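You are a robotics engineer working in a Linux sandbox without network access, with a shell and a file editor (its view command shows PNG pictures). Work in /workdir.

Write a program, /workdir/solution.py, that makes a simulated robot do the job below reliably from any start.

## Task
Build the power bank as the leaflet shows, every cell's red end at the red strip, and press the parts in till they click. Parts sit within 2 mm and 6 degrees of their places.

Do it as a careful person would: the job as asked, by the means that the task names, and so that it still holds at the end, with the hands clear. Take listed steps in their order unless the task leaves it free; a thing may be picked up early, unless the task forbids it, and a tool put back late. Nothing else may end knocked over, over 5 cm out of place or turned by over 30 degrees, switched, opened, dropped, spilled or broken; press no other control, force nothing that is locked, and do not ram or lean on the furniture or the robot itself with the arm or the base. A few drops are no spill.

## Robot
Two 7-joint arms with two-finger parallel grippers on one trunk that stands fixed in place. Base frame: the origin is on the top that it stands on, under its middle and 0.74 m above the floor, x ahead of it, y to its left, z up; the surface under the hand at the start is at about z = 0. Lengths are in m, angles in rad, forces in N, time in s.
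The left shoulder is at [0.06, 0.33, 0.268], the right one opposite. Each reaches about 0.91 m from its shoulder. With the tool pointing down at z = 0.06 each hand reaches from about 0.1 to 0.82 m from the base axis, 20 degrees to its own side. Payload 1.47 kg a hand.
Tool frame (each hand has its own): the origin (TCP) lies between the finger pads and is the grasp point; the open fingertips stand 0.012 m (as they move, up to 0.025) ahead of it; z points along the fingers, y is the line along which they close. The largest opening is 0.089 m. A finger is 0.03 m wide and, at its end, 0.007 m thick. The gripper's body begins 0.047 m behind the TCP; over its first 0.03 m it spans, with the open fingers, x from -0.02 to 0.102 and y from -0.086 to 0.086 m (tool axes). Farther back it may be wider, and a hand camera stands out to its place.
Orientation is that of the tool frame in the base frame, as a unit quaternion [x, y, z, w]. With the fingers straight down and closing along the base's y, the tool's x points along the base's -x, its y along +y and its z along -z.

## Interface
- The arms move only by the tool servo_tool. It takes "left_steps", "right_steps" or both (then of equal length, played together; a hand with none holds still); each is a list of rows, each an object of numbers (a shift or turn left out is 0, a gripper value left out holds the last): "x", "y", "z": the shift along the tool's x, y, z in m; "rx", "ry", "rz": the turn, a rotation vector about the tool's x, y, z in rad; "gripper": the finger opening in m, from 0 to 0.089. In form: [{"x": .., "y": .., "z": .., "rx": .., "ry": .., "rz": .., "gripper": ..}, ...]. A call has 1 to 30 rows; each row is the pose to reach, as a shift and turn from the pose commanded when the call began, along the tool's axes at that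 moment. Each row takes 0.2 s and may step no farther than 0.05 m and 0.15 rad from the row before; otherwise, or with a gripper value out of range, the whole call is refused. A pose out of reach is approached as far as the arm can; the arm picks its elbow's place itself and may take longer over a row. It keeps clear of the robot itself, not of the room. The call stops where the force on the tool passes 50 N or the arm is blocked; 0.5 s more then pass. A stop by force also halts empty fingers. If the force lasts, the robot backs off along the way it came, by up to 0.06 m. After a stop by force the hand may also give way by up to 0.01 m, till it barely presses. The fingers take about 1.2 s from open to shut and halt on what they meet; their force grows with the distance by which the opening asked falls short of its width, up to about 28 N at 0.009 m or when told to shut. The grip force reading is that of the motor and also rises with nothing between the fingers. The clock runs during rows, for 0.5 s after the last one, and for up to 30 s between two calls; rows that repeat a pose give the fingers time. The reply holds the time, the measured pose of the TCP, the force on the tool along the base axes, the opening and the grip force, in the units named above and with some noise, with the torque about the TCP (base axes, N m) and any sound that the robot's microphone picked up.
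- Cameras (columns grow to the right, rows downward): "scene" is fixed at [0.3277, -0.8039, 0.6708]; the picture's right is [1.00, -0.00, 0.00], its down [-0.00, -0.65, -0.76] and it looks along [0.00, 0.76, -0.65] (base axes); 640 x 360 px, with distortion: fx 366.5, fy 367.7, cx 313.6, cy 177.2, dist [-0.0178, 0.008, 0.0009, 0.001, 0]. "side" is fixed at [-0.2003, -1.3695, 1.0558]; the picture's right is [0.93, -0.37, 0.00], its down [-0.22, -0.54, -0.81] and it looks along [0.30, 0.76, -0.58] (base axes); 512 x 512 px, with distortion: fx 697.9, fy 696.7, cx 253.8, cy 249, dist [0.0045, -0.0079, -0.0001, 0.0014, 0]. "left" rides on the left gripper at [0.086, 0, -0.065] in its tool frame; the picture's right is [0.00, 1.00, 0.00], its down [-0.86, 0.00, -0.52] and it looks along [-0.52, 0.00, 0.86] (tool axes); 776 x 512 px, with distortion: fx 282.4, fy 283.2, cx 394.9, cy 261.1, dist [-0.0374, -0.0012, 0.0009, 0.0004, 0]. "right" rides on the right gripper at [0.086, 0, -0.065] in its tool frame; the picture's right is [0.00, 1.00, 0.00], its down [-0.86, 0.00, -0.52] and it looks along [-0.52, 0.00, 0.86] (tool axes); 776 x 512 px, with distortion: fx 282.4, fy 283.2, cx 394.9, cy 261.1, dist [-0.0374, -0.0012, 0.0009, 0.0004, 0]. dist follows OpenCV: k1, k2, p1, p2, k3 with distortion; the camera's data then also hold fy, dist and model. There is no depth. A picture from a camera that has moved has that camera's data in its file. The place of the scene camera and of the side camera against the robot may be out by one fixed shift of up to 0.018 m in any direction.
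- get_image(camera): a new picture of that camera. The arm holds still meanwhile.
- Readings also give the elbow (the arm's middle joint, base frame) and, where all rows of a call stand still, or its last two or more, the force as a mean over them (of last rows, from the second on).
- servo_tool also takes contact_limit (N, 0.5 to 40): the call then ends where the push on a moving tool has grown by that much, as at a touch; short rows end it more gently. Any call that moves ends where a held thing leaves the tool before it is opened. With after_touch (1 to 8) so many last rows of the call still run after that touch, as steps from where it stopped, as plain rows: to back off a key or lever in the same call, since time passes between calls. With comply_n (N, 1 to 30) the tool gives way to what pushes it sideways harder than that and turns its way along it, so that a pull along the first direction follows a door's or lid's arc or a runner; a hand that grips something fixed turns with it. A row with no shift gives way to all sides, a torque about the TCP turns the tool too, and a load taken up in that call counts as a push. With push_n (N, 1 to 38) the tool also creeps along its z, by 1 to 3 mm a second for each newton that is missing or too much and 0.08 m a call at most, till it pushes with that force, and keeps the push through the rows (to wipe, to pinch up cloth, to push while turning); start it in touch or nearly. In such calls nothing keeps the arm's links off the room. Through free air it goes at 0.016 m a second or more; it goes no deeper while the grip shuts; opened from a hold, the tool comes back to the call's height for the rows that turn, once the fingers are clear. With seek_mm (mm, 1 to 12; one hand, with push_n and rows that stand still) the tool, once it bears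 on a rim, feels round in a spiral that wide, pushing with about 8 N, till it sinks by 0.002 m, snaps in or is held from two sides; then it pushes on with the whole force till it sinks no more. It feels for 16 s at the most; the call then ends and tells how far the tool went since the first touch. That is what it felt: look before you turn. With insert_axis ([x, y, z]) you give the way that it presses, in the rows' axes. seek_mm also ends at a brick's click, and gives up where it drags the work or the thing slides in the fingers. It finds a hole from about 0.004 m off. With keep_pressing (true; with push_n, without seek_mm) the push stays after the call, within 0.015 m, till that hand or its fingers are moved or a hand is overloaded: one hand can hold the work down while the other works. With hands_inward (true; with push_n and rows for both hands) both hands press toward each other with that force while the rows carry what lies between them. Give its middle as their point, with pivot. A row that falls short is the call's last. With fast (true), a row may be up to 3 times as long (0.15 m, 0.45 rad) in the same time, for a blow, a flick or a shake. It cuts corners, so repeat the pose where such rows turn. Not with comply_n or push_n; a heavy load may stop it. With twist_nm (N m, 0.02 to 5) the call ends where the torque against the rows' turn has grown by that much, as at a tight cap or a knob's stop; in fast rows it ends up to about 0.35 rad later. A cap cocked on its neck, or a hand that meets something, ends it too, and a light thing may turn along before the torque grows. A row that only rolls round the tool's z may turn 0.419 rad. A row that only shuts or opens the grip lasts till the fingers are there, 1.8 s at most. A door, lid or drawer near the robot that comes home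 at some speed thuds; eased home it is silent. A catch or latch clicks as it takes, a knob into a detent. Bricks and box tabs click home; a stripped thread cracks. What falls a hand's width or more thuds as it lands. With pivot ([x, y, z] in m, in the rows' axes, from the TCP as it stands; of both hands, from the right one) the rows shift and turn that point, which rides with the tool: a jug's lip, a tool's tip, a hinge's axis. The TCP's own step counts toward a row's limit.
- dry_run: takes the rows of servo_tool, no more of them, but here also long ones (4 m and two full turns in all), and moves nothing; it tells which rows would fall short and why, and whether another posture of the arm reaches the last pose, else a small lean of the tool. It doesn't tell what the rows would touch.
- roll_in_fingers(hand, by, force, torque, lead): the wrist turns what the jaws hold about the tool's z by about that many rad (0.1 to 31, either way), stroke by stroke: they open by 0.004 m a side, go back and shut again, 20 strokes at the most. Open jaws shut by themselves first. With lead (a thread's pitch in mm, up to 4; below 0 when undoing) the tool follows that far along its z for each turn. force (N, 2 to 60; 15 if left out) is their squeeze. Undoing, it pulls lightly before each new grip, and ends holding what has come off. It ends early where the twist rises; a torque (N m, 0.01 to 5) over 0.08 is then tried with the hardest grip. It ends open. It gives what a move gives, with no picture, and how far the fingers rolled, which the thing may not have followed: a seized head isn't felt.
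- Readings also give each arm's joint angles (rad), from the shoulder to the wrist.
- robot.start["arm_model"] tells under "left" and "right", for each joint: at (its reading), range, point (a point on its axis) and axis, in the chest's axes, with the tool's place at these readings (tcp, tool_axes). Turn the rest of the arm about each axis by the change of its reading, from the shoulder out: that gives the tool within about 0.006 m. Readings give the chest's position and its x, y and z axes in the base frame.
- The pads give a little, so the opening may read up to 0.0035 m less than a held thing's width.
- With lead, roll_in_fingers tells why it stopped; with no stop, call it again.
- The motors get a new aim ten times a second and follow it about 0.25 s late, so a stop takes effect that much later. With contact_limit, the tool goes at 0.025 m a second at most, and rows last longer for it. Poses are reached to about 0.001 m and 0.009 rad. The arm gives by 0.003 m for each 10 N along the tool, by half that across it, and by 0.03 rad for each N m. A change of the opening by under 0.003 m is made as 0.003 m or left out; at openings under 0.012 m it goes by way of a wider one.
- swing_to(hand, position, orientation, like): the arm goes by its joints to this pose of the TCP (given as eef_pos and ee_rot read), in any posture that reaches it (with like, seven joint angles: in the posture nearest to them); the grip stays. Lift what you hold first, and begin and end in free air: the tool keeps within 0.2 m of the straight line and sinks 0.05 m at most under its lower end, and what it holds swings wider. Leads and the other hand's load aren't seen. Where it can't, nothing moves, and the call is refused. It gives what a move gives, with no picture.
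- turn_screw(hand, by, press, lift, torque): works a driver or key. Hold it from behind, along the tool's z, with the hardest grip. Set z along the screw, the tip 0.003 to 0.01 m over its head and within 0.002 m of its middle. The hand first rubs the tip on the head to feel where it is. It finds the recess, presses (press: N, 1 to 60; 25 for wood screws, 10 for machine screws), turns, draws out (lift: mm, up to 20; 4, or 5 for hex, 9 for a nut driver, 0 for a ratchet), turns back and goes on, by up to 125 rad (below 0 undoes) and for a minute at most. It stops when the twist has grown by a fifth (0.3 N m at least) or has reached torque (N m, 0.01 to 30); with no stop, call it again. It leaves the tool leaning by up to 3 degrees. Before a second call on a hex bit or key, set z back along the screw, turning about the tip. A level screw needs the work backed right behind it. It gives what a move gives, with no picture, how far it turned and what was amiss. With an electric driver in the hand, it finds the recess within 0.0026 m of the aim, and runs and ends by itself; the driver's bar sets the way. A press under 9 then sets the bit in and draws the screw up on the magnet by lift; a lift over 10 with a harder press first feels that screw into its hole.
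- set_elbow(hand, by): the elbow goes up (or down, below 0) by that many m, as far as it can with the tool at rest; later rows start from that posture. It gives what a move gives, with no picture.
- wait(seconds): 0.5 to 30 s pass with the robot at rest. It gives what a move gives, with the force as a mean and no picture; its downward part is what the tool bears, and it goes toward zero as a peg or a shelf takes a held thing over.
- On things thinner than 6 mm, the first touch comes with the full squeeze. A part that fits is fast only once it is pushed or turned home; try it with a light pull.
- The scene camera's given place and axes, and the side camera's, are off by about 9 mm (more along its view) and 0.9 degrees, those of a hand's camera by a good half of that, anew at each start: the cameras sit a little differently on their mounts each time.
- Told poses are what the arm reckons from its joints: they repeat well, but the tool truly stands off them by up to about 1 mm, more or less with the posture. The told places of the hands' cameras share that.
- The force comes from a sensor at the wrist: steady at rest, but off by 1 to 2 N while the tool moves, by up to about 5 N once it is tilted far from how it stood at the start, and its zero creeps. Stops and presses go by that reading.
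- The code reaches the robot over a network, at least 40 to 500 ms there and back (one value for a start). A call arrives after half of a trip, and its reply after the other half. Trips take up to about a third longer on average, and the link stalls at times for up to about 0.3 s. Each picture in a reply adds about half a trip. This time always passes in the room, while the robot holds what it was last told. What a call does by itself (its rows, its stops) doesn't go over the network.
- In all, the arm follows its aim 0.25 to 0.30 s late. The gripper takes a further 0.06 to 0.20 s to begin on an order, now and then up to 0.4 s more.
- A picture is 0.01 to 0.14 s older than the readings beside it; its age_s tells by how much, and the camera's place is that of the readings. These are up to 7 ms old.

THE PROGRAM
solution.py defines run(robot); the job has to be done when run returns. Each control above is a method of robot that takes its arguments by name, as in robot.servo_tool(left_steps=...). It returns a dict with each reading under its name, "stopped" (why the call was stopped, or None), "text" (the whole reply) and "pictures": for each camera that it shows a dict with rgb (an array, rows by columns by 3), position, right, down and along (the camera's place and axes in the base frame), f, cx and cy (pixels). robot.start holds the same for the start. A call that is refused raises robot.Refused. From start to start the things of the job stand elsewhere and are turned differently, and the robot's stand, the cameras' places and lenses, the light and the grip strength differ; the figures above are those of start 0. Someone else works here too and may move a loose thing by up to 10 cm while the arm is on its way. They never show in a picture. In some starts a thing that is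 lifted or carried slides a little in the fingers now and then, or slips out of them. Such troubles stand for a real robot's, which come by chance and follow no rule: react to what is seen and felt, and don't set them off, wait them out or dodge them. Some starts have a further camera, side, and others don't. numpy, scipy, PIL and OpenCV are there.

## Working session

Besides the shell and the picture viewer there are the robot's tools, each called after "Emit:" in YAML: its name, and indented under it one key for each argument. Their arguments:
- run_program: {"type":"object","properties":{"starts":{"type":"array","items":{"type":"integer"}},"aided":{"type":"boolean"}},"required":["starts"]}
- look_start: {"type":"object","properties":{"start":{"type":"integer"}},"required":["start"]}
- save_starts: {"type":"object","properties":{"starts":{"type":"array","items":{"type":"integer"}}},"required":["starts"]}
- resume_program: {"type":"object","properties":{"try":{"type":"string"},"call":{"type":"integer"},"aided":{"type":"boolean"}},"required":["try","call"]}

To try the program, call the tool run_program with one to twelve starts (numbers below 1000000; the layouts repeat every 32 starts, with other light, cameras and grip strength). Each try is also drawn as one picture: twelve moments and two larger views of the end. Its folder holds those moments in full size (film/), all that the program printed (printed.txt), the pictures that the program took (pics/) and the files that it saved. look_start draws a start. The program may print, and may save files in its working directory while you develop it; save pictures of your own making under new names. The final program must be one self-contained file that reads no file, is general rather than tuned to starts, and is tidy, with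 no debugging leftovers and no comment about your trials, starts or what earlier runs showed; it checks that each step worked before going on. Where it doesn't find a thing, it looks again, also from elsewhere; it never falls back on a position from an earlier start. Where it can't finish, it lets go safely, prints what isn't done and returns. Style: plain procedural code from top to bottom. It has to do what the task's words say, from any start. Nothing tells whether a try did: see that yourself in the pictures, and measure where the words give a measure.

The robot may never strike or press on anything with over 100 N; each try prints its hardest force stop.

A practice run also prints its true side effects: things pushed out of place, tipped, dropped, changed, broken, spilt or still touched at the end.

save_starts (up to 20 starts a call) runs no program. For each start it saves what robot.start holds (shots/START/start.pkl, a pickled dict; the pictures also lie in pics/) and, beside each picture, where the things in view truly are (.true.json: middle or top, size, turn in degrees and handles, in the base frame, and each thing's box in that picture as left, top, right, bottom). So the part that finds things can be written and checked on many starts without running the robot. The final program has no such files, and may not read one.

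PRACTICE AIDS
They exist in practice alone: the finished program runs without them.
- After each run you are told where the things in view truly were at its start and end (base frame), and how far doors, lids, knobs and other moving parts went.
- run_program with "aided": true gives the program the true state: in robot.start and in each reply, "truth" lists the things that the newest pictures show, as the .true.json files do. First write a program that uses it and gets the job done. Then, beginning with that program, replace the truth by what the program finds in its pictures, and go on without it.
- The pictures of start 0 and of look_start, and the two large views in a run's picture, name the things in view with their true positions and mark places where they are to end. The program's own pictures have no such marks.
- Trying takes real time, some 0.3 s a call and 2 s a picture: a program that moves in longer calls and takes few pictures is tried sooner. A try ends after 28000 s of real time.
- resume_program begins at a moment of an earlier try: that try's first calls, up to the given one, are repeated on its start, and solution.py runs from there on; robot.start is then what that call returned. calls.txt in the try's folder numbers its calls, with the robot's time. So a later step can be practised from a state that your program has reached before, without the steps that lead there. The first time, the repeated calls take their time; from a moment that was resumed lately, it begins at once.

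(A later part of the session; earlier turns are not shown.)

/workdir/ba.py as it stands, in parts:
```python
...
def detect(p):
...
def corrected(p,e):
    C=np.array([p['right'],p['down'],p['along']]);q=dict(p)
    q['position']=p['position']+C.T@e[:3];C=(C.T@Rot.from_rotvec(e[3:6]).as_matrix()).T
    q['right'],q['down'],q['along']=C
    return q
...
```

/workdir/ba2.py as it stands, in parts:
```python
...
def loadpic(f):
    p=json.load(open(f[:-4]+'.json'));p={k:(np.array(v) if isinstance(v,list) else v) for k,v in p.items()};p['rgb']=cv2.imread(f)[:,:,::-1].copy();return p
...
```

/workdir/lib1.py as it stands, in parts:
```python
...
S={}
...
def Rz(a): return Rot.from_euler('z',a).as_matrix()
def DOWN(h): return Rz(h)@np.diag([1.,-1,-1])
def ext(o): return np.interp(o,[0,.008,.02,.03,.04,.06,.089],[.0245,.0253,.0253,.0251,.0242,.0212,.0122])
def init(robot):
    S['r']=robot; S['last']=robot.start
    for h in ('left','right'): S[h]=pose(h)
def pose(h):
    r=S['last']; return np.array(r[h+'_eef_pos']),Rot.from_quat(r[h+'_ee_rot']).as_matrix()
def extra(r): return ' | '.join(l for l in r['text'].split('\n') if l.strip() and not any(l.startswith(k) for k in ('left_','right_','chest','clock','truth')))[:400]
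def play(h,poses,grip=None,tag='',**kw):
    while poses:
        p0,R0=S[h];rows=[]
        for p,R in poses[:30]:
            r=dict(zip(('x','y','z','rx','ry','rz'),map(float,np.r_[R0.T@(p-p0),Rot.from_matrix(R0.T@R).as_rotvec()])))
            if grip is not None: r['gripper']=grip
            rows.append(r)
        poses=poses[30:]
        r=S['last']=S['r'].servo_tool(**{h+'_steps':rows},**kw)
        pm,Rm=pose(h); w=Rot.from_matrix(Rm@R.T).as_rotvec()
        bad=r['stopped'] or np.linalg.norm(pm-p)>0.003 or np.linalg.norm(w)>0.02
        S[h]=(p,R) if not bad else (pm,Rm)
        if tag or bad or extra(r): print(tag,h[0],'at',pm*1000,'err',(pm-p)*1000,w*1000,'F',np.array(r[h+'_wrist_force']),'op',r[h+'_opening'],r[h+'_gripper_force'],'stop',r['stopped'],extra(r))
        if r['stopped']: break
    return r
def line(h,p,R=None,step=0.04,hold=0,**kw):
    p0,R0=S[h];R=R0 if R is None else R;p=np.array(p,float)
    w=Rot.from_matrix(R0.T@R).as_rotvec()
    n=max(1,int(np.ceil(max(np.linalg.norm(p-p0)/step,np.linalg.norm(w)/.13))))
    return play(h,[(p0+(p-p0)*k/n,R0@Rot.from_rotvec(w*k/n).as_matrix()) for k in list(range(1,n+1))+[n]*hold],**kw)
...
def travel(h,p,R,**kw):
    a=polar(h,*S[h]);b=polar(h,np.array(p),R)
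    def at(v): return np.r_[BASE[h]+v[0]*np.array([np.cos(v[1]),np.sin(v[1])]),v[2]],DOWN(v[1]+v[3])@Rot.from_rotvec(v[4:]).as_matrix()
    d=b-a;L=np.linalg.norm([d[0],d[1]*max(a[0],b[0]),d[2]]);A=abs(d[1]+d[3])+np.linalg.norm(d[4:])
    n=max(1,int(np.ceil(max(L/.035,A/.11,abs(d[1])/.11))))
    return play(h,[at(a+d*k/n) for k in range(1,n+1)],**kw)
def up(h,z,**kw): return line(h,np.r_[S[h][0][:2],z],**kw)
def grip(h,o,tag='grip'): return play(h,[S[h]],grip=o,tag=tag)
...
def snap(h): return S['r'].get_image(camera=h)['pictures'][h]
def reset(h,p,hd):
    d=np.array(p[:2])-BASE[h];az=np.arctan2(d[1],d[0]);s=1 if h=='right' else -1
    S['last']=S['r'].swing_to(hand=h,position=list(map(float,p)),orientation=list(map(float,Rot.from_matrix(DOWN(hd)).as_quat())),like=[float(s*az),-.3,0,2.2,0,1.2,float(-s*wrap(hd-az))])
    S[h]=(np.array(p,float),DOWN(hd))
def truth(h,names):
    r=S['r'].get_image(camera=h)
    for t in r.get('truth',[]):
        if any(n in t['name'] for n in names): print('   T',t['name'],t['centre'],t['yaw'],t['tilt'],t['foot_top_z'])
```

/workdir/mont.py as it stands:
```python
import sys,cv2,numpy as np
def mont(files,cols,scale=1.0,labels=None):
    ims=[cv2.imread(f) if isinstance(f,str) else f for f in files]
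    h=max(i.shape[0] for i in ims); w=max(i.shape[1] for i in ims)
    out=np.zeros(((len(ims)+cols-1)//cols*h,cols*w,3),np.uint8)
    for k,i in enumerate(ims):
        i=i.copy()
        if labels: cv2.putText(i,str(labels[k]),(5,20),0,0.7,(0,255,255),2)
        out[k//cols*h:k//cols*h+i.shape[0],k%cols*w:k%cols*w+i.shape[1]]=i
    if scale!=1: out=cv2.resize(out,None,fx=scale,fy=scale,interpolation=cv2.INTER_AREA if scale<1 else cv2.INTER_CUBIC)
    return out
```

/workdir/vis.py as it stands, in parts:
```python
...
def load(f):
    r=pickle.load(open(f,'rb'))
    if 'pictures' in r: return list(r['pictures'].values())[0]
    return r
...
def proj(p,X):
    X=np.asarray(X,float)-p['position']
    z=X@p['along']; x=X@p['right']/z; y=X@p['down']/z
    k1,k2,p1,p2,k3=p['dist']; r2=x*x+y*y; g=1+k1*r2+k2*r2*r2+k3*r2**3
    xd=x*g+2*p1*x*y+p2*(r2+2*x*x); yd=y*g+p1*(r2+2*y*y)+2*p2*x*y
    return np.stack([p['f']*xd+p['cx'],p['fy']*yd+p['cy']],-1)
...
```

```bash
cd /workdir && sed -e 's/left joints allow a turn about the tool.s z of: \[[^]]*\]//; s/stopped in row.*//' runs/009_start7/printed.txt; ls runs/009_start7/pics
```

```text
 l at [476.8 271.  109.5] err [ 0.8  0.  -0.5] [ 4.2 -1.4  2.8] F [ 0.  -0.1 -0.1] op 0.018 0.0 stop None 
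 l at [475.7 271.   59.9] err [-0.3  0.  -0.1] [ 1.4 -4.2  2.8] F [0.3 0.3 0. ] op 0.018 0.2 stop None 
down l at [476.1 270.9  40.3] err [ 0.1 -0.1  0.1] [ 1.4 -4.2  5.7] F [-0.1  0.  -0.3] op 0.018 0.0 stop None 
grip l at [476.1 270.9  40.3] err [ 0.1 -0.1  0.1] [ 1.4 -4.2  5.7] F [ 0.   0.  -0.3] op 0.004 25.1 stop None 
lift l at [476.2 271.3  60.1] err [0.2 0.3 0.1] [ 1.4  1.4 -2.8] F [-0.1  0.3 -0.3] op 0.004 25.5 stop None 
 l at [475.7 271.3 109.9] err [-0.3  0.3 -0.1] [ 1.4  4.2 -2.8] F [ 0.   0.2 -0.5] op 0.004 26.0 stop None 
   T red contact strip [0.476, 0.271, 0.082] -90.0 1 [0.074, 0.091]
 l at [355.   -3.  110.1] err [-0.3 -0.1  0.1] [ 4.2  1.4 -1.6] F [ 0.3  0.1 -0.3] op 0.004 25.8 stop None 
hover l at [355.7  -2.8  69.4] err [0.4 0.1 0.4] [ 1.4  1.4 -1.6] F [-0.1  0.  -0.3] op 0.004 26.1 stop None 
corr l at [354.9  -3.   68.3] err [-0.   0.1  0.3] [ 1.4  1.4 -1.6] F [-0.2  0.  -0.4] op 0.004 25.9 stop None 
   T red contact strip [0.355, -0.003, 0.041] -90.0 1 [0.032, 0.049]
insert l at [355.3  -3.8  62.6] err [ 0.4 -0.7 11.6] [-4.2  1.4 -1.6] F [ 0.1 -0.2  0.4] op 0.004 25.6 stop 
[355.6  -2.6  62.5] [-0.1, -0.1, -0.2]
   T red contact strip [0.355, -0.003, 0.035] -90.0 1 [0.026, 0.043]
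back l at [354.5  -2.6  63.7] err [-0.8  1.2  0.1] [ 8.5 -0.  -0. ] F [ 0.   0.1 -0.4] op 0.004 25.4 stop None 
grip l at [354.7  -2.7  63.8] err [-0.6  1.1  0.2] [ 8.5 -0.  -0. ] F [ 0.   0.  -0.4] op 0.016 0.1 stop None 
 l at [355.5  -3.3  75.6] err [0.2 0.5 0.6] [ 5.7 -2.8  0. ] F [ 0.3 -0.1 -0.1] op 0.016 0.1 stop None 
   T red contact strip [0.355, -0.002, 0.024] -90.0 0 [0.015, 0.032]
grip l at [355.5  -3.2  75.4] err [0.2 0.6 0.4] [ 8.5 -0.  -0. ] F [ 0.1  0.1 -0.4] op 0.004 0.1 stop None 
press4 l at [355.8  -4.2  56.4] err [ 0.5 -0.4  7.6] [ 5.7 -0.  -0. ] F [-0.5  0.8  3.1] op 0.0 0.7 stop 
[355.   -3.7  56.3] [0.8, -0.6, 2.0] 
 l at [354.9  -3.1  62.9] err [-0.9  1.1 -1.5] [-0.  -2.8 -0. ] F [ 0.3  0.  -0.1] op 0.004 0.0 stop None 
press8 l at [355.5  -3.8  56.2] err [-0.3  0.4  7.4] [0. 0. 0.] F [-0.4  0.2  2.2] op 0.0 0.9 stop 
[355.   -3.   56.4] [0.7, -1.2, 2.2] 
 l at [355.   -3.3  63.3] err [-0.5  0.5 -0.9] [ 2.8 -0.  -0. ] F [ 0.2  0.  -0.4] op 0.004 0.1 stop None 
press15 l at [355.5  -4.3  56.1] err [ 0.  -0.5  7.3] [-1.4 -1.4  1.4] F [-0.7  1.   4.6] op 0.0004 0.7 stop 
[355.5  -4.3  56.2] [-0.1, -0.2, 4.1] 
 l at [355.4  -2.3  62.8] err [-0.1  2.  -1.3] [0. 0. 0.] F [ 0.2  0.  -0.5] op 0.004 0.1 stop None 
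 l at [355.2  -2.1 108.2] err [-0.3  2.2 -1.8] [-0.  -2.8  0. ] F [-0.1  0.1 -0.5] op 0.004 0.1 stop None 
   T red contact strip [0.355, -0.002, 0.024] -90.0 0 [0.015, 0.032]
 l at [434.8 272.8 108.6] err [-1.2  1.8 -1.4] [-2.8 -0.  -1.4] F [ 0.   0.2 -0.5] op 0.018 0.2 stop None 
 l at [435.7 272.6  58.2] err [-0.3  1.6 -1.8] [ 1.4 -1.4 -2.8] F [ 0.3 -0.1 -0.4] op 0.018 0.0 stop None 
down l at [435.4 272.5  38.8] err [-0.6  1.5 -1.4] [ 0.   0.  -1.4] F [ 0.1  0.  -0.4] op 0.018 0.0 stop None 
grip l at [435.6 272.6  38.9] err [-0.4  1.6 -1.3] [ 0.  -2.8 -0. ] F [ 1.1  0.  -0.3] op 0.004 26.0 stop None 
lift l at [435.2 272.6  58.3] err [-0.8  1.6 -1.7] [ 2.8  0.  -1.4] F [ 0.   0.2 -0.4] op 0.004 25.6 stop None 
 l at [435.2 272.8 108.6] err [-0.8  1.8 -1.4] [ 2.8  0.  -1.4] F [ 0.4  0.  -0.6] op 0.004 26.1 stop None 
   T white contact strip [0.435, 0.271, 0.082] -90.0 1 [0.074, 0.091]
 l at [283.3  -1.5 107.8] err [-1.6  1.4 -2.2] [ 2.8 -0.  -0.2] F [ 0.1  0.3 -0.8] op 0.004 25.7 stop None 
hover l at [284.   -1.6  69.5] err [ 0.7 -0.1  0.5] [-2.8  0.  -0. ] F [ 0.3  0.2 -0.4] op 0.004 25.3 stop None 
corr l at [283.8  -1.5  68.6] err [ 1.2 -0.1  0.6] [-2.8  0.  -0. ] F [ 0.1  0.  -0.5] op 0.004 25.6 stop None 
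   T white contact strip [0.284, -0.004, 0.043] -90.0 1 [0.034, 0.051]
insert l at [283.7  -1.8  60.5] err [ 1.1 -0.4  9.5] [-12.7  -1.4   1.4] F [0.7 0.5 0. ] op 0.004 25.9 stop 
[283.7  -1.6  61. ] [0.0, 0.1, 0.6]
   T white contact strip [0.284, -0.004, 0.035] -90.0 1 [0.026, 0.044]
back l at [283.9  -1.2  62. ] err [0.2 0.6 0.5] [ 9.9 -1.4  0. ] F [ 0.   0.1 -0.5] op 0.004 25.8 stop None 
grip l at [283.9  -1.2  61.9] err [0.2 0.6 0.4] [ 9.9 -1.4  0. ] F [ 0.   0.  -0.4] op 0.016 0.0 stop None 
 l at [283.6  -1.7  75.2] err [-0.1  0.1  0.2] [ 9.9 -1.4 -2.8] F [ 0.3  0.2 -0.3] op 0.016 0.1 stop None 
   T white contact strip [0.284, -0.003, 0.03] -90.0 4 [0.015, 0.044]
grip l at [283.7  -1.8  75.1] err [0.  0.  0.1] [ 9.9 -1.4 -2.8] F [ 0.3  0.1 -0.2] op 0.004 0.2 stop None 
press4 l at [284.2  -2.   63.3] err [ 0.5 -0.2 14.5] [ 8.5 -2.8 -2.8] F [0.  0.8 3.3] op 0.0 0.8 stop 
[284.2  -2.   63.3] [-0.1, 0.8, 3.2] 
 l at [283.1  -1.6  69.4] err [-1.1  0.4 -1.9] [1.4 1.4 0. ] F [ 0.1  0.2 -0.3] op 0.004 0.1 stop None 
press8 l at [284.6  -2.   61.2] err [ 0.4  0.  12.4] [1.4 1.4 2.8] F [0.3 0.1 0.4] op 0.004 3.9 stop 
[283.4  -1.8  61.4] [1.4, 0.0, 0.2] 
 l at [282.9  -1.8  68.7] err [-1.7  0.2 -0.5] [ 0.   0.  -2.8] F [ 0.1  0.  -0.4] op 0.004 3.9 stop None 
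press15 l at [284.8  -1.8  61. ] err [ 0.2  0.2 12.2] [-7.1 -4.2 -0. ] F [0.6 0.  0.6] op 0.004 3.9 stop 
[283.9  -1.8  61.3] [0.8, 0.9, 0.5] 
 l at [283.9  -1.5  68.7] err [-0.9  0.3 -0.3] [9.9 7.1 0. ] F [ 0.3  0.1 -0.3] op 0.004 4.0 stop None 
 l at [284.3  -1.5 110.1] err [-0.5  0.3  0.1] [7.1 7.1 2.8] F [ 0.   0.  -0.5] op 0.004 4.1 stop None 
   T white contact strip [0.284, -0.003, 0.078] -90.0 4 [0.064, 0.092]
000_left.json
000_left.png
000_right.json
000_right.png
000_scene.json
000_scene.png
000_side.json
000_side.png
011_left.json
011_left.png
016_left.json
016_left.png
020_left.json
020_left.png
024_left.json
024_left.png
039_left.json
039_left.png
048_left.json
048_left.png
053_left.json
053_left.png
056_left.json
056_left.png
061_left.json
061_left.png
076_left.json
076_left.png
```

```bash
cd /workdir && python -c "
from vis import *
cv2.imwrite('v/m1.png',mont(['runs/009_start7/pics/%03d_left.png'%i for i in (16,20,24,39,53,56)],2,1.25,labels=[16,20,24,39,53,56]))
"
```

```text
(no output)
```

View /workdir/v/m1.png

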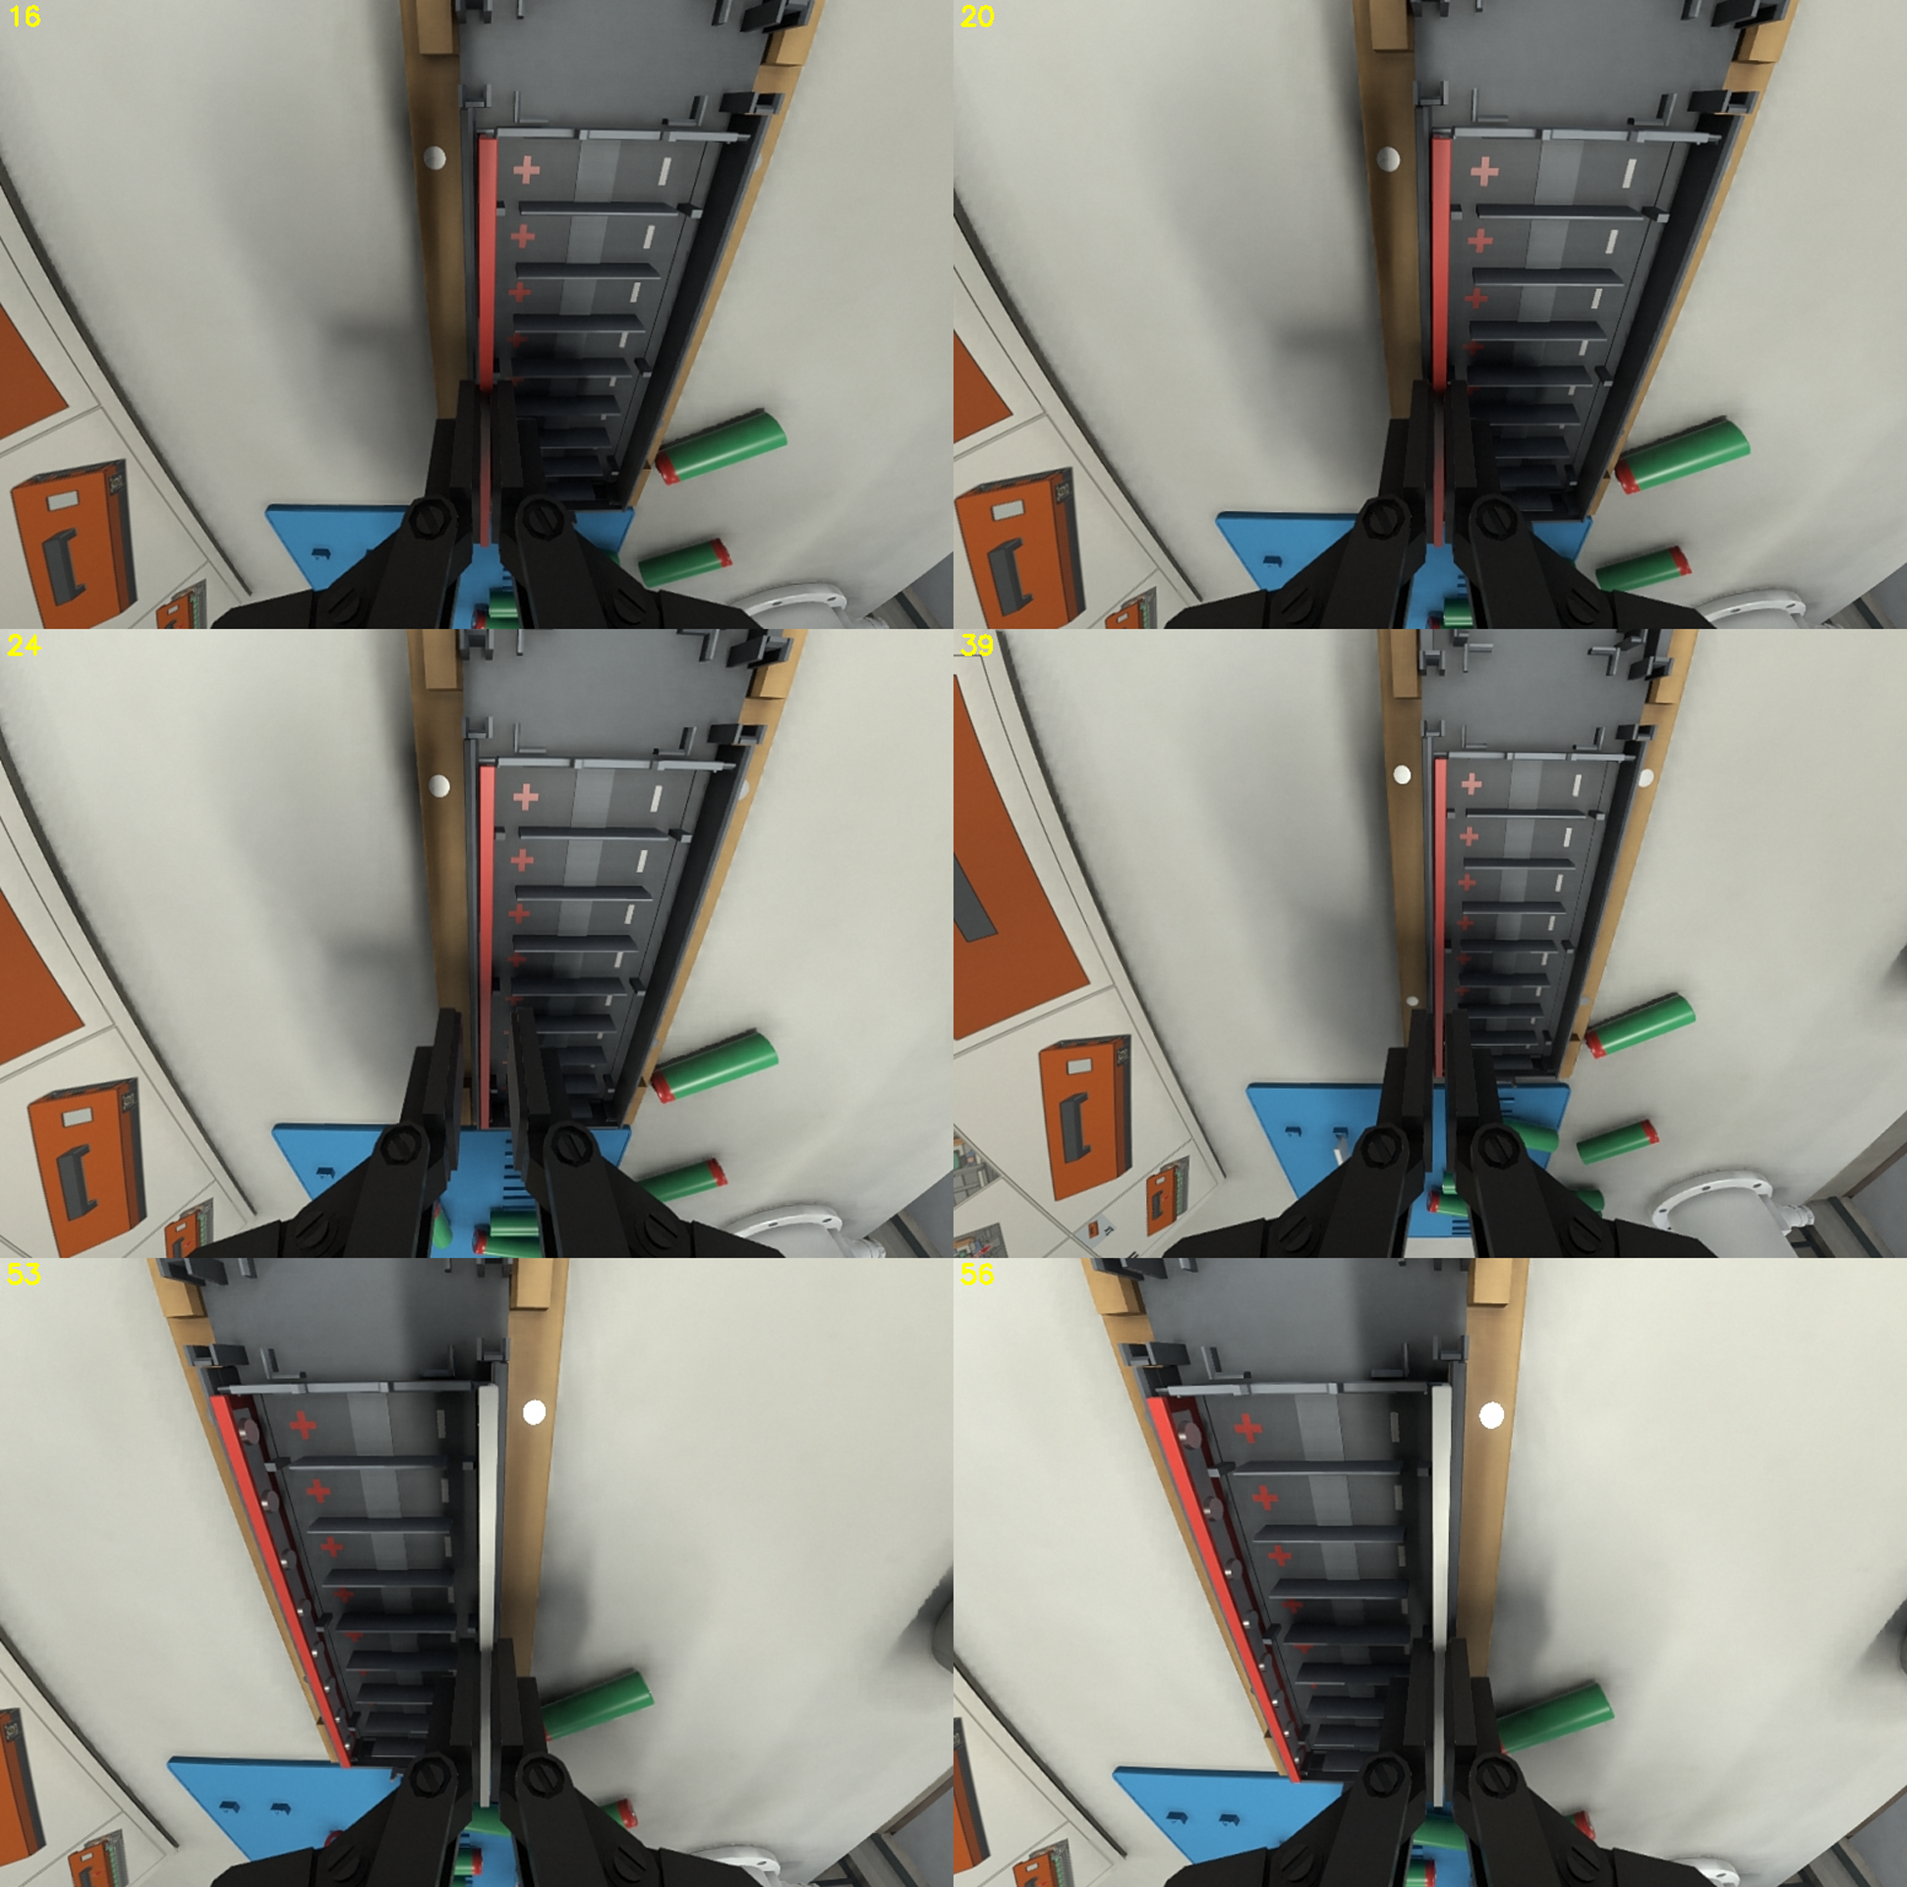

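```bash
cd /workdir && cat > ba3.py <<'E'
from ba2 import *
fs,x7=pickle.load(open('ba7.pkl','rb'))
P=[load(f) for f in fs]+[loadpic(f) for f in sorted(glob.glob('runs/007_start7/pics/*_right.png'))[1:]]
O=[detect(corrected(p,x7[:6])) for p in P]
O=[{i:u for i,u in o.items()} for o in O]
P=[corrected(p,x7[:6]) for p in P]
def model(g): return np.array([(g[0]+g[1]*i,g[2],g[3]) for i in range(8)]+[(g[0]+g[1]*i,-g[2],g[3]) for i in range(8)]+[(a*g[4],b*g[5],g[6]) for a in(-1,1) for b in (-1,1)])
def r(x,per=False):
    X=model(np.r_[x[9:12],.0150,x[12:15]])@Rot.from_euler('z',x[8]).as_matrix().T+[x[6],x[7],0];out=[]
    for n,(p,o) in enumerate(zip(P,O)):
        if not o: continue
        d=x[15+6*n:21+6*n]
        out.append(np.r_[(proj(corrected(p,x[:6]+d),X[list(o)])-np.array(list(o.values()))).ravel()/0.15,d[:3]/.0003,d[3:]/0.001])
    return out if per else np.concatenate(out)
s=least_squares(r,np.r_[np.zeros(6),x7[6:12],.06,.051,.013,np.zeros(6*len(P))],loss='soft_l1',x_scale=1e-3);x=s.x
print(x[:15]*1000,(x[:6]+x7[:6])*1000)
pickle.dump(x[:6]+x7[:6],open('e7.pkl','wb'))
E
python ba3.py
python - <<'E'
from ba2 import *
e=pickle.load(open('e7.pkl','rb'))
ims=[]
for i in (5,6,9,2):
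    p=corrected(load('runs/006_start7/p%d.pkl'%i),e)
    ims.append(bgr(p))
cv2.imwrite('v/m1.png',mont(ims,2,1.25,labels=[5,6,9,2]))
E
```

```text
[    0.14     0.94    -1.88    -0.39    -0.13    -0.32   320.26   -20.74 -1571.79   -93.07    21.42    22.01    60.05    51.06    13.03] [ 7.59 -1.93 -5.45  2.21 -1.63 -2.88]
```

View /workdir/v/m1.png

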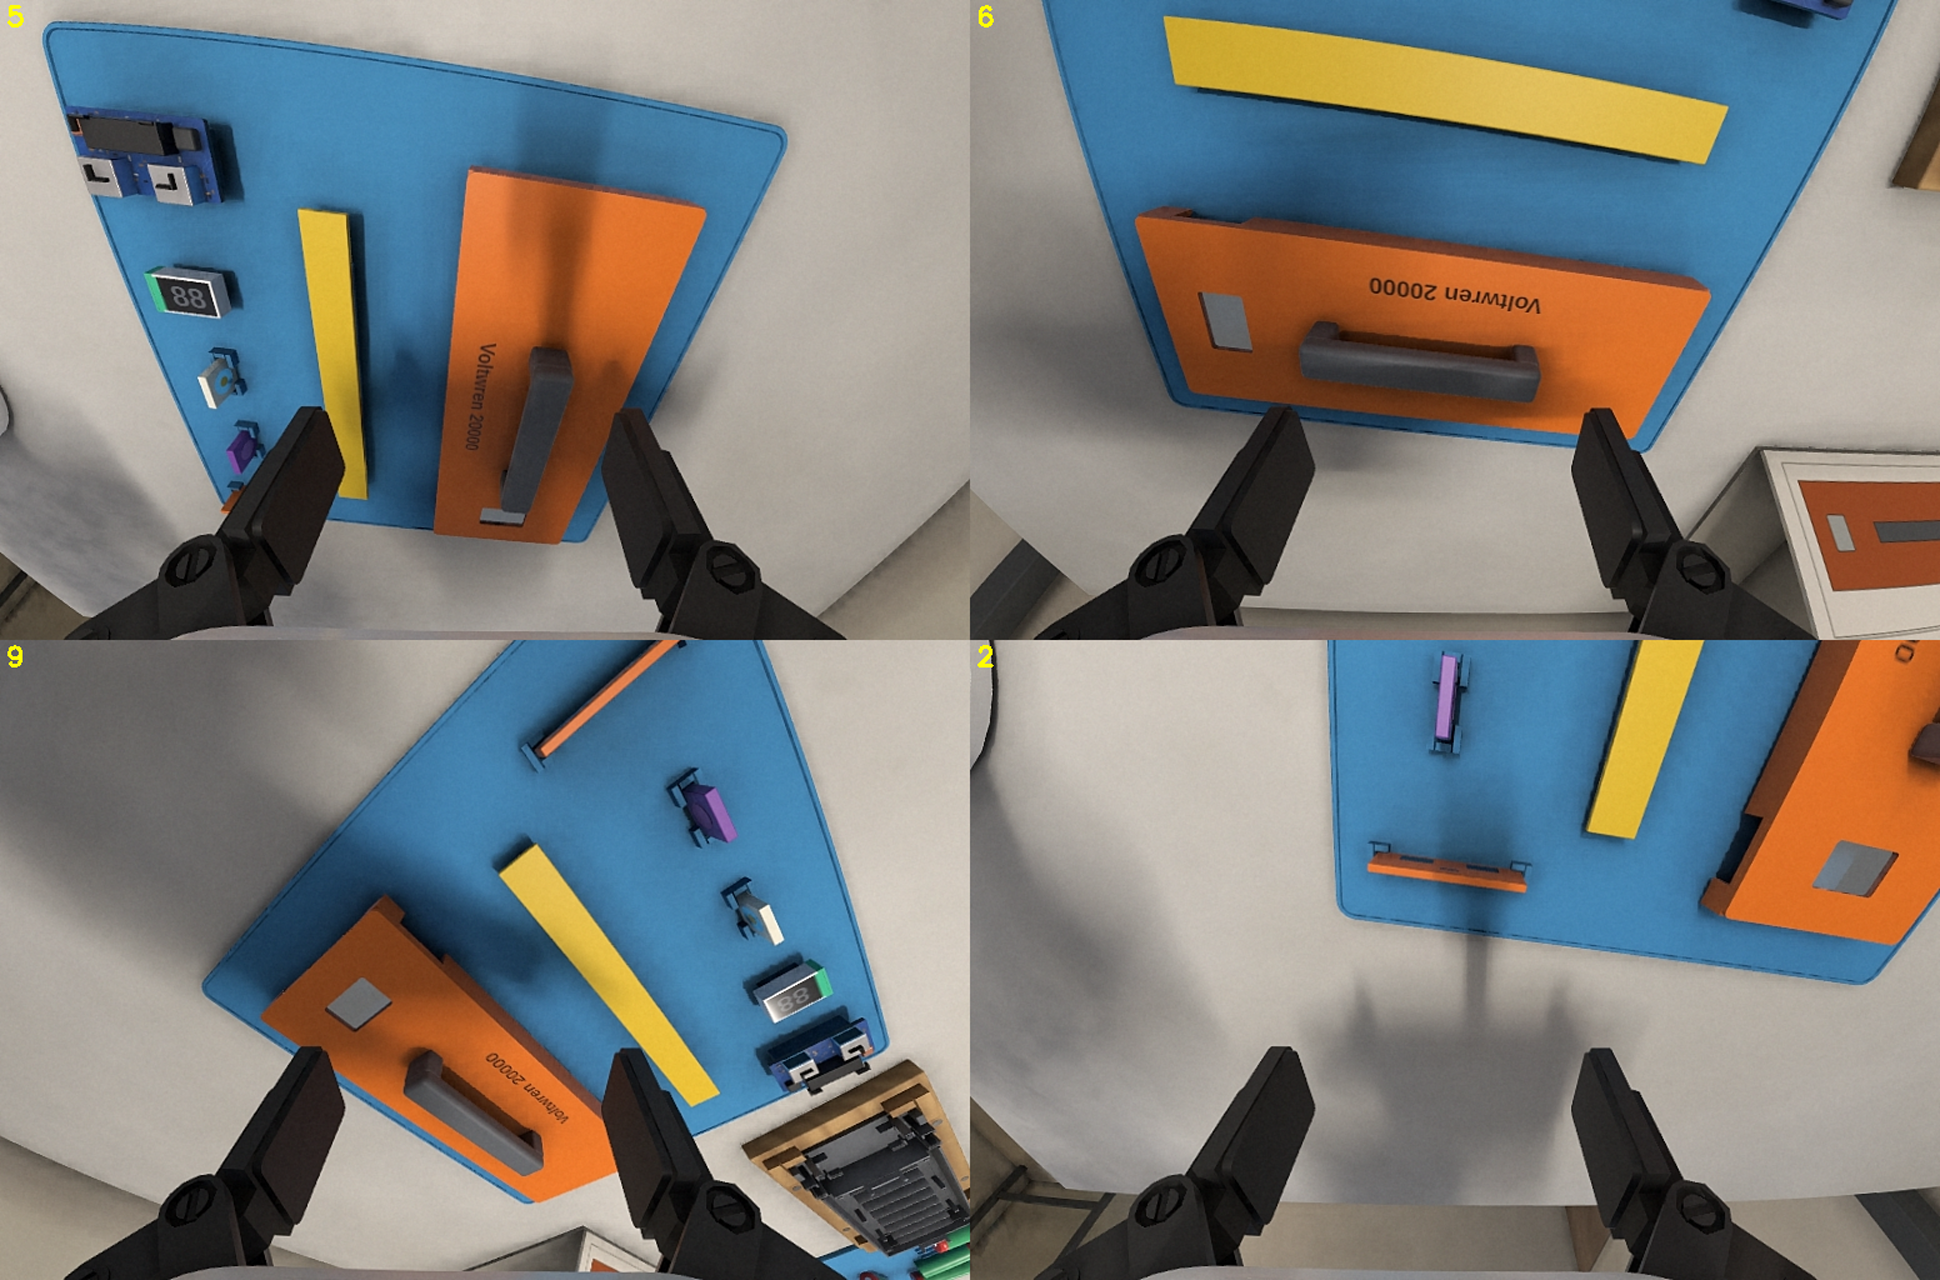

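```bash
cd /workdir && python - <<'E'
from ba2 import *
e=pickle.load(open('e7.pkl','rb'))
P={i:corrected(load('runs/006_start7/p%d.pkl'%i),e) for i in (5,6,9,2)}
off={5:(0,0),6:(970,0),9:(0,640),2:(970,640)}
def T(name,*obs):
    o=[(P[i],(np.array([u,v])-off[i]+.5)/1.25-.5) for i,u,v in obs];X=tri(o)
    y=np.radians(-98.2);L=Rot.from_euler('z',-y).apply(X-[.352,-.327,0])
    print(name,L*1000,[round(float(np.linalg.norm(proj(p,X)-u)),1) for p,u in o])
T('top --',(5,468,170),(6,1711,291))
T('top -+',(5,707,208),(6,1635,438),(9,535,1203))
T('top +-',(5,434,532),(6,1136,218),(9,376,906),(2,1723,917))
T('top ++',(5,558,544),(6,1188,393),(9,261,1018),(2,1894,945))
T('win +-',(6,1199,292),(9,363,977),(2,1812,891))
T('win --',(6,1243,295),(9,392,1004),(2,1845,840))
T('win -+',(6,1253,352),(9,355,1031),(2,1898,846))
T('win ++',(6,1211,348),(9,326,1006),(2,1862,897))
T('h --',(5,530,361),(6,1540,377))
T('h -+',(5,574,365),(6,1536,403))
T('h +-',(5,501,510),(6,1299,355))
T('h ++',(5,528,513),(6,1304,379))
T('foot +-',(9,388,896),(2,1702,898))
T('notch foot',(9,445,955),(2,1746,812),(6,1255,218))
T('notch top',(9,441,964),(2,1764,817),(6,1241,224))
T('bar +-',(6,1165,16),(9,537,843),(2,1588,832),(5,343,497))
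T('bar ++',(6,1176,84),(9,499,874),(2,1634,839),(5,368,499))
T('bar --',(6,1728,106),(9,720,1095),(5,298,210))
T('bar -+',(6,1705,163),(9,694,1106),(5,348,213))
T('mat ++',(5,586,543),(6,1173,403),(9,199,987),(2,1870,986))
T('mat -+',(5,792,128),(6,1645,453),(9,529,1205))
print(Rot.from_euler('z',np.radians(98.2)).apply(onz(P[5],(np.array([[40,20]])+.5)/1.25-.5,.004)-[.352,-.327,0])*1000)
E
```

```text
top -- [-110.28   51.19   21.91] [0.4, 0.4]
top -+ [-111.45  136.03   22.09] [1.7, 2.7, 1.8]
top +- [109.74  53.23  22.26] [0.3, 1.1, 2.2, 2.1]
top ++ [108.92 135.93  23.89] [0.6, 1.6, 1.7, 0.7]
win +- [92.7  81.09 23.62] [2.5, 1.7, 3.9]
win -- [74.48 80.78 24.14] [3.4, 1.0, 4.1]
win -+ [ 73.95 107.88  22.58] [1.3, 1.7, 3.7]
win ++ [ 92.9  107.68  22.34] [1.9, 1.6, 0.6]
h -- [-47.3   85.85  40.03] [6.5, 6.4]
h -+ [-48.88 101.59  39.57] [2.9, 2.6]
h +- [43.09 87.55 44.47] [2.2, 3.1]
h ++ [ 43.45 100.96  43.54] [0.3, 0.3]
foot +- [108.17  52.81   7.66] [0.9, 1.0]
notch foot [72.79 52.93  8.5 ] [0.3, 0.7, 0.8]
notch top [73.34 53.05 17.7 ] [0.8, 1.7, 1.2]
bar +- [88.35 -7.73 17.01] [3.0, 2.6, 1.0, 2.3]
bar ++ [88.06  9.44 17.18] [0.8, 1.1, 1.4, 0.3]
bar -- [-87.56  -9.21  18.09] [1.5, 0.4, 0.6]
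bar -+ [-88.81   7.62  16.54] [0.1, 1.7, 2.8]
mat ++ [138.83 167.58   4.88] [1.2, 1.6, 2.6, 3.6]
mat -+ [-140.84  164.75    4.6 ] [1.5, 1.8, 1.0]
[[-139.63 -103.09    4.  ]]
```

```bash
cd /workdir && python - <<'E'
s=open('lib1.py').read()
s=s.replace("for k in ('left_','right_','chest','clock','truth')))[:400]","for k in ('left_','right_','chest','clock','truth','left joints','right joints','stopped in row')))[:400]")
s=s.replace("""        bad=r['stopped'] or np.linalg.norm(pm-p)>0.003 or np.linalg.norm(w)>0.02
        S[h]=(p,R) if not bad else (pm,Rm)
""","""        bad=r['stopped'] or np.linalg.norm(pm-p)>0.003 or np.linalg.norm(w)>0.02
        if 'contact_limit' in kw or 'push_n' in kw:
            a=R[:,2];S[h]=(p+a*(a@(pm-p)),R)
        elif bad: S[h]=(pm,Rm)
        else: S[h]=(p+.25*(pm-p),R)
""").replace("'stop',r['stopped'],","'STOP' if r['stopped'] else '',")
open('lib1.py','w').write(s)
E
cat > body.py <<'E'
C=np.array([.3202,-.0207,.015]);CY=np.radians(-90.06)
def case(x,y,z=0): return C+Rz(CY)@np.array([x,y,z])/1000
def mat(x,y): return np.array([.352,-.327,0])+Rz(np.radians(-97.8))@np.array([x,y,0])/1000
def exact(h,p,R,z0):
    line(h,[p[0],p[1],z0+.003],R,step=.02,hold=1)
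    e=pose(h)[0]-[p[0],p[1],z0+.003]
    line(h,np.r_[S[h][0][:2]-.8*e[:2],z0],R,hold=1)
    print('  exact',e*1000,(pose(h)[0]-[p[0],p[1],z0])*1000)
def press(h,p,top,R,forces=(5,10,15,20,28)):
    line(h,[p[0],p[1],top+.025+.012],R,grip=0);grip(h,0,tag='')
    up(h,top+.025-.003,step=.003,contact_limit=3)
    print('  touch tipz-top',(pose(h)[0][2]-.0245-top)*1000)
    for f in forces:
        r=play(h,[S[h]]*3,push_n=f,tag='push%d'%f)
        if 'click' in r['text'].lower(): break
    line(h,[p[0],p[1],.11],R)
def job(h,name,src,hs,tip,op,w,dst,hd,foot,height,drop,rim):
    print('==',name)
    travel(h,[src[0],src[1],.11],DOWN(hs),grip=op)
    exact(h,src,DOWN(hs),.06+max(0,tip-.02))
    up(h,tip+ext(w),step=.005,hold=1,contact_limit=6,tag='down')
    grip(h,0)
    up(h,S[h][0][2]+.02,step=.005);up(h,.11)
    snap(h)
    zs=dst[2]+tip-foot+ext(w)
    travel(h,[dst[0],dst[1],.11],DOWN(hd))
    exact(h,dst,DOWN(hd),zs+rim+.002)
    truth(h,[name])
    up(h,zs+drop,step=.002,contact_limit=4,tag='insert')
    print('  above seat',(pose(h)[0][2]-zs)*1000)
    grip(h,op,tag='')
    up(h,dst[2]+height+.025+.015,step=.01)
    truth(h,[name])
    press(h,dst,dst[2]+height,DOWN(hd))
    truth(h,[name])
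def run(robot):
    init(robot)
    reset('right',[.25,-.5,.25],-.7)
    reset('left',[.35,.3,.2],-1.0)
    for name,src,y in (('red c',[.476,.271],35.2),('white c',[.436,.271],-35.2)):
        job('left',name,src,-np.pi/2,.015,.016,.004,case(-18.5,y),CY,.004,.017,.0045,.016)
    travel('left',[.3,.45,.2],DOWN(0))
    M=np.radians(-97.8)
    h='right'
    up(h,.12)
    job(h,'board',mat(-100,-63.3),M+np.pi,.0175,.054,.039,case(86,0),CY+np.pi,.014,.011,.002,.006)
    job(h,'display',mat(-45+2,-63.3),M+np.pi,.014,.038,.028,case(86,0,8),CY+np.pi,.010,.008,.001,.004)
    job(h,'plate',mat(110,-56),M+np.pi/2,.016,.016,.003,case(105,0),CY+np.pi/2,.004,.019,.005,.016)
    job(h,'lens',mat(5,-63.3),M+np.pi,.017,.016,.004,case(86,-37.5),CY+np.pi,.004,.019,.003,.016)
    job(h,'key',mat(57,-63.3),M+np.pi,.017,.016,.004,case(86,37.5),CY+np.pi,.004,.019,.003,.016)
E
cat lib1.py body.py > solution.py
```

```text
(no output)
```

Emit:
run_program:
  starts: [7]
  aided: true

```text
start 7: the program ran to its end; ended at 240 s after 186 calls; force stops 0; side effects: none; picture: runs/010_start7/film.png
truly, at the start (base frame, m): red contact strip middle [0.476, 0.271, 0.013], turned -90.0 degrees; white contact strip middle [0.436, 0.271, 0.013], turned -90.0 degrees; orange port plate middle [0.281, -0.428, 0.014], turned -98.0 degrees; white torch lens middle [0.288, -0.323, 0.014], turned -98.0 degrees; purple key panel middle [0.281, -0.374, 0.014], turned -98.0 degrees; green round cell middle [0.212, 0.328, 0.009], turned 63.0 degrees; green round cell middle [0.222, 0.299, 0.011], turned -98.0 degrees; green round cell middle [0.334, 0.295, 0.016], turned -109.0 degrees; green round cell middle [0.397, 0.253, 0.013], turned -172.0 degrees; green round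 cell middle [0.318, 0.253, 0.014], turned 90.0 degrees; green round cell middle [0.292, 0.173, 0.015], turned -116.0 degrees; green round cell middle [0.203, 0.197, 0.009], turned 123.0 degrees; green round cell middle [0.228, 0.065, 0.009], turned -59.0 degrees; blue socket board middle [0.303, -0.219, 0.02], turned -98.0 degrees; charge display middle [0.295, -0.273, 0.014], turned -98.0 degrees; yellow cell bar middle [0.352, -0.327, 0.016], turned -98.0 degrees
truly, at the end (base frame, m): red contact strip middle [0.355, -0.002, 0.024], turned -90.0 degrees; white contact strip middle [0.285, -0.001, 0.024], turned -90.0 degrees; orange port plate middle [0.32, -0.125, 0.025], turned -90.0 degrees; white torch lens middle [0.282, -0.106, 0.025], turned -90.0 degrees; purple key panel middle [0.358, -0.106, 0.025], turned -90.0 degrees; green round cell middle [0.212, 0.328, 0.009], turned 63.0 degrees; green round cell middle [0.222, 0.299, 0.011], turned -98.0 degrees; green round cell middle [0.334, 0.295, 0.016], turned -109.0 degrees; green round cell middle [0.397, 0.253, 0.013], turned -172.0 degrees; green round cell middle [0.318, 0.253, 0.014], turned 90.0 degrees; green round cell middle [0.291, 0.173, 0.015], turned -116.0 degrees; green round cell middle [0.203, 0.197, 0.009], turned 123.0 degrees; green round cell middle [0.228, 0.065, 0.009], turned -59.0 degrees; blue socket board middle [0.32, -0.106, 0.021], turned -90.0 degrees; charge display middle [0.32, -0.104, 0.028], turned -90.0 degrees; yellow cell bar middle [0.352, -0.326, 0.016], turned -98.0 degrees
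 [0.282, -0.106, 0.042] -90.0 2 [0.032, 0.051]
insert r at [ 282.4 -106.6   55. ] err [-0.2 -0.  -0.9] [-9.9  1.4  6.7] F [0.1 0.1 0.3] op 0.004 26.0  
  above seat 2.099999999999998
   T white torch lens [0.282, -0.106, 0.025] -90.0 0 [0.015, 0.034]
 r at [ 282.6 -106.4   58.3] err [-0.   0.4  2.3] [-5.7  2.8  6.7] F [-0.2  0.2  1.1] op 0.0 21.7 STOP 
  touch tipz-top -0.20000000000000573
push5 r at [ 283.  -106.7   58.1] err [ 0.4  0.1 -0.2] [-2.8  0.   6.7] F [-0.7  0.8  4.9] op 0.0 21.9  
push10 r at [ 283.1 -106.3   57.9] err [ 0.5  0.5 -0.2] [-2.8  0.   6.7] F [-0.9 -2.1 10.7] op 0.0 21.7  
push15 r at [ 283.2 -106.    57.9] err [0.6 0.8 0. ] [-4.2 -1.4  6.7] F [-2.5 -2.3 15.3] op 0.0 22.2  
push20 r at [ 283.3 -106.    57.8] err [ 0.7  0.8 -0.1] [-2.8  0.   6.7] F [-3.5 -3.4 18.5] op 0.0 22.0  
push28 r at [ 283.4 -105.9   57.6] err [ 0.8  0.9 -0.2] [-2.8  0.   6.7] F [-7.  -7.5 29.9] op 0.0 21.6  
 r at [ 282.2 -106.3   99.2] err [ -0.4   0.4 -10.8] [-5.7  0.   6.7] F [-0.3  0.7 -0.1] op 0.0 22.9  
   T white torch lens [0.282, -0.106, 0.025] -90.0 0 [0.015, 0.034]
== key
  exact [-0.  -0.2  0.3] [-0.6  0.1 -0.1]
down r at [ 281.1 -375.    41.8] err [-0.3 -0.2 -0.1] [-1.3  1.5 -1.1] F [-0.3  0.2  0.4] op 0.016 0.1  
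grip r at [ 281.2 -375.    41.9] err [-0.2 -0.2  0.1] [-2.8  0.2 -1.1] F [-0.2  0.1  0.4] op 0.004 25.9  
  exact [0.5 0.6 0.2] [ 0.3 -0.5 -0.2]
   T purple key panel [0.358, -0.107, 0.042] -90.0 0 [0.033, 0.052]
insert r at [ 358.3 -107.2   56.6] err [ 0.8 -0.1  0.7] [ 1.4  1.4 -6. ] F [-0.4  0.1  0.8] op 0.004 25.5  
  above seat 3.699999999999995
   T purple key panel [0.358, -0.106, 0.025] -90.0 0 [0.015, 0.034]
 r at [ 358.  -106.4   58.2] err [0.3 0.2 2.2] [ 1.4  1.4 -1.8] F [-0.4  0.   1. ] op 0.0 22.1 STOP 
  touch tipz-top -0.30000000000000165
push5 r at [ 358.1 -106.2   57.9] err [ 0.4  0.4 -0.3] [ 1.4  1.4 -1.8] F [-2.1 -1.3  5.6] op 0.0 22.4  
push10 r at [ 358.1 -106.1   57.7] err [ 0.4  0.5 -0.2] [ 1.4  1.4 -1.8] F [-4.  -2.4 10.1] op 0.0 22.3  
push15 r at [ 358.1 -105.9   57.7] err [0.4 0.7 0. ] [ 1.4  1.4 -1.8] F [-5.8 -3.9 15.2] op 0.0 22.6  
push20 r at [ 358.1 -105.9   57.6] err [ 0.4  0.7 -0.1] [ 1.4  1.4 -1.8] F [-7.6 -3.3 19.8] op 0.0 21.8  
push28 r at [ 358.2 -105.8   57.5] err [ 0.5  0.8 -0.1] [ 1.4  1.4 -1.8] F [-11.4  -6.2  30.2] op 0.0 22.3  
 r at [ 356.9 -106.9   98.5] err [ -0.7  -0.2 -11.5] [ 2.8 -0.  -1.8] F [0.1 0.3 0.2] op 0.0 22.9  
   T purple key panel [0.358, -0.106, 0.025] -90.0 0 [0.015, 0.034]
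```

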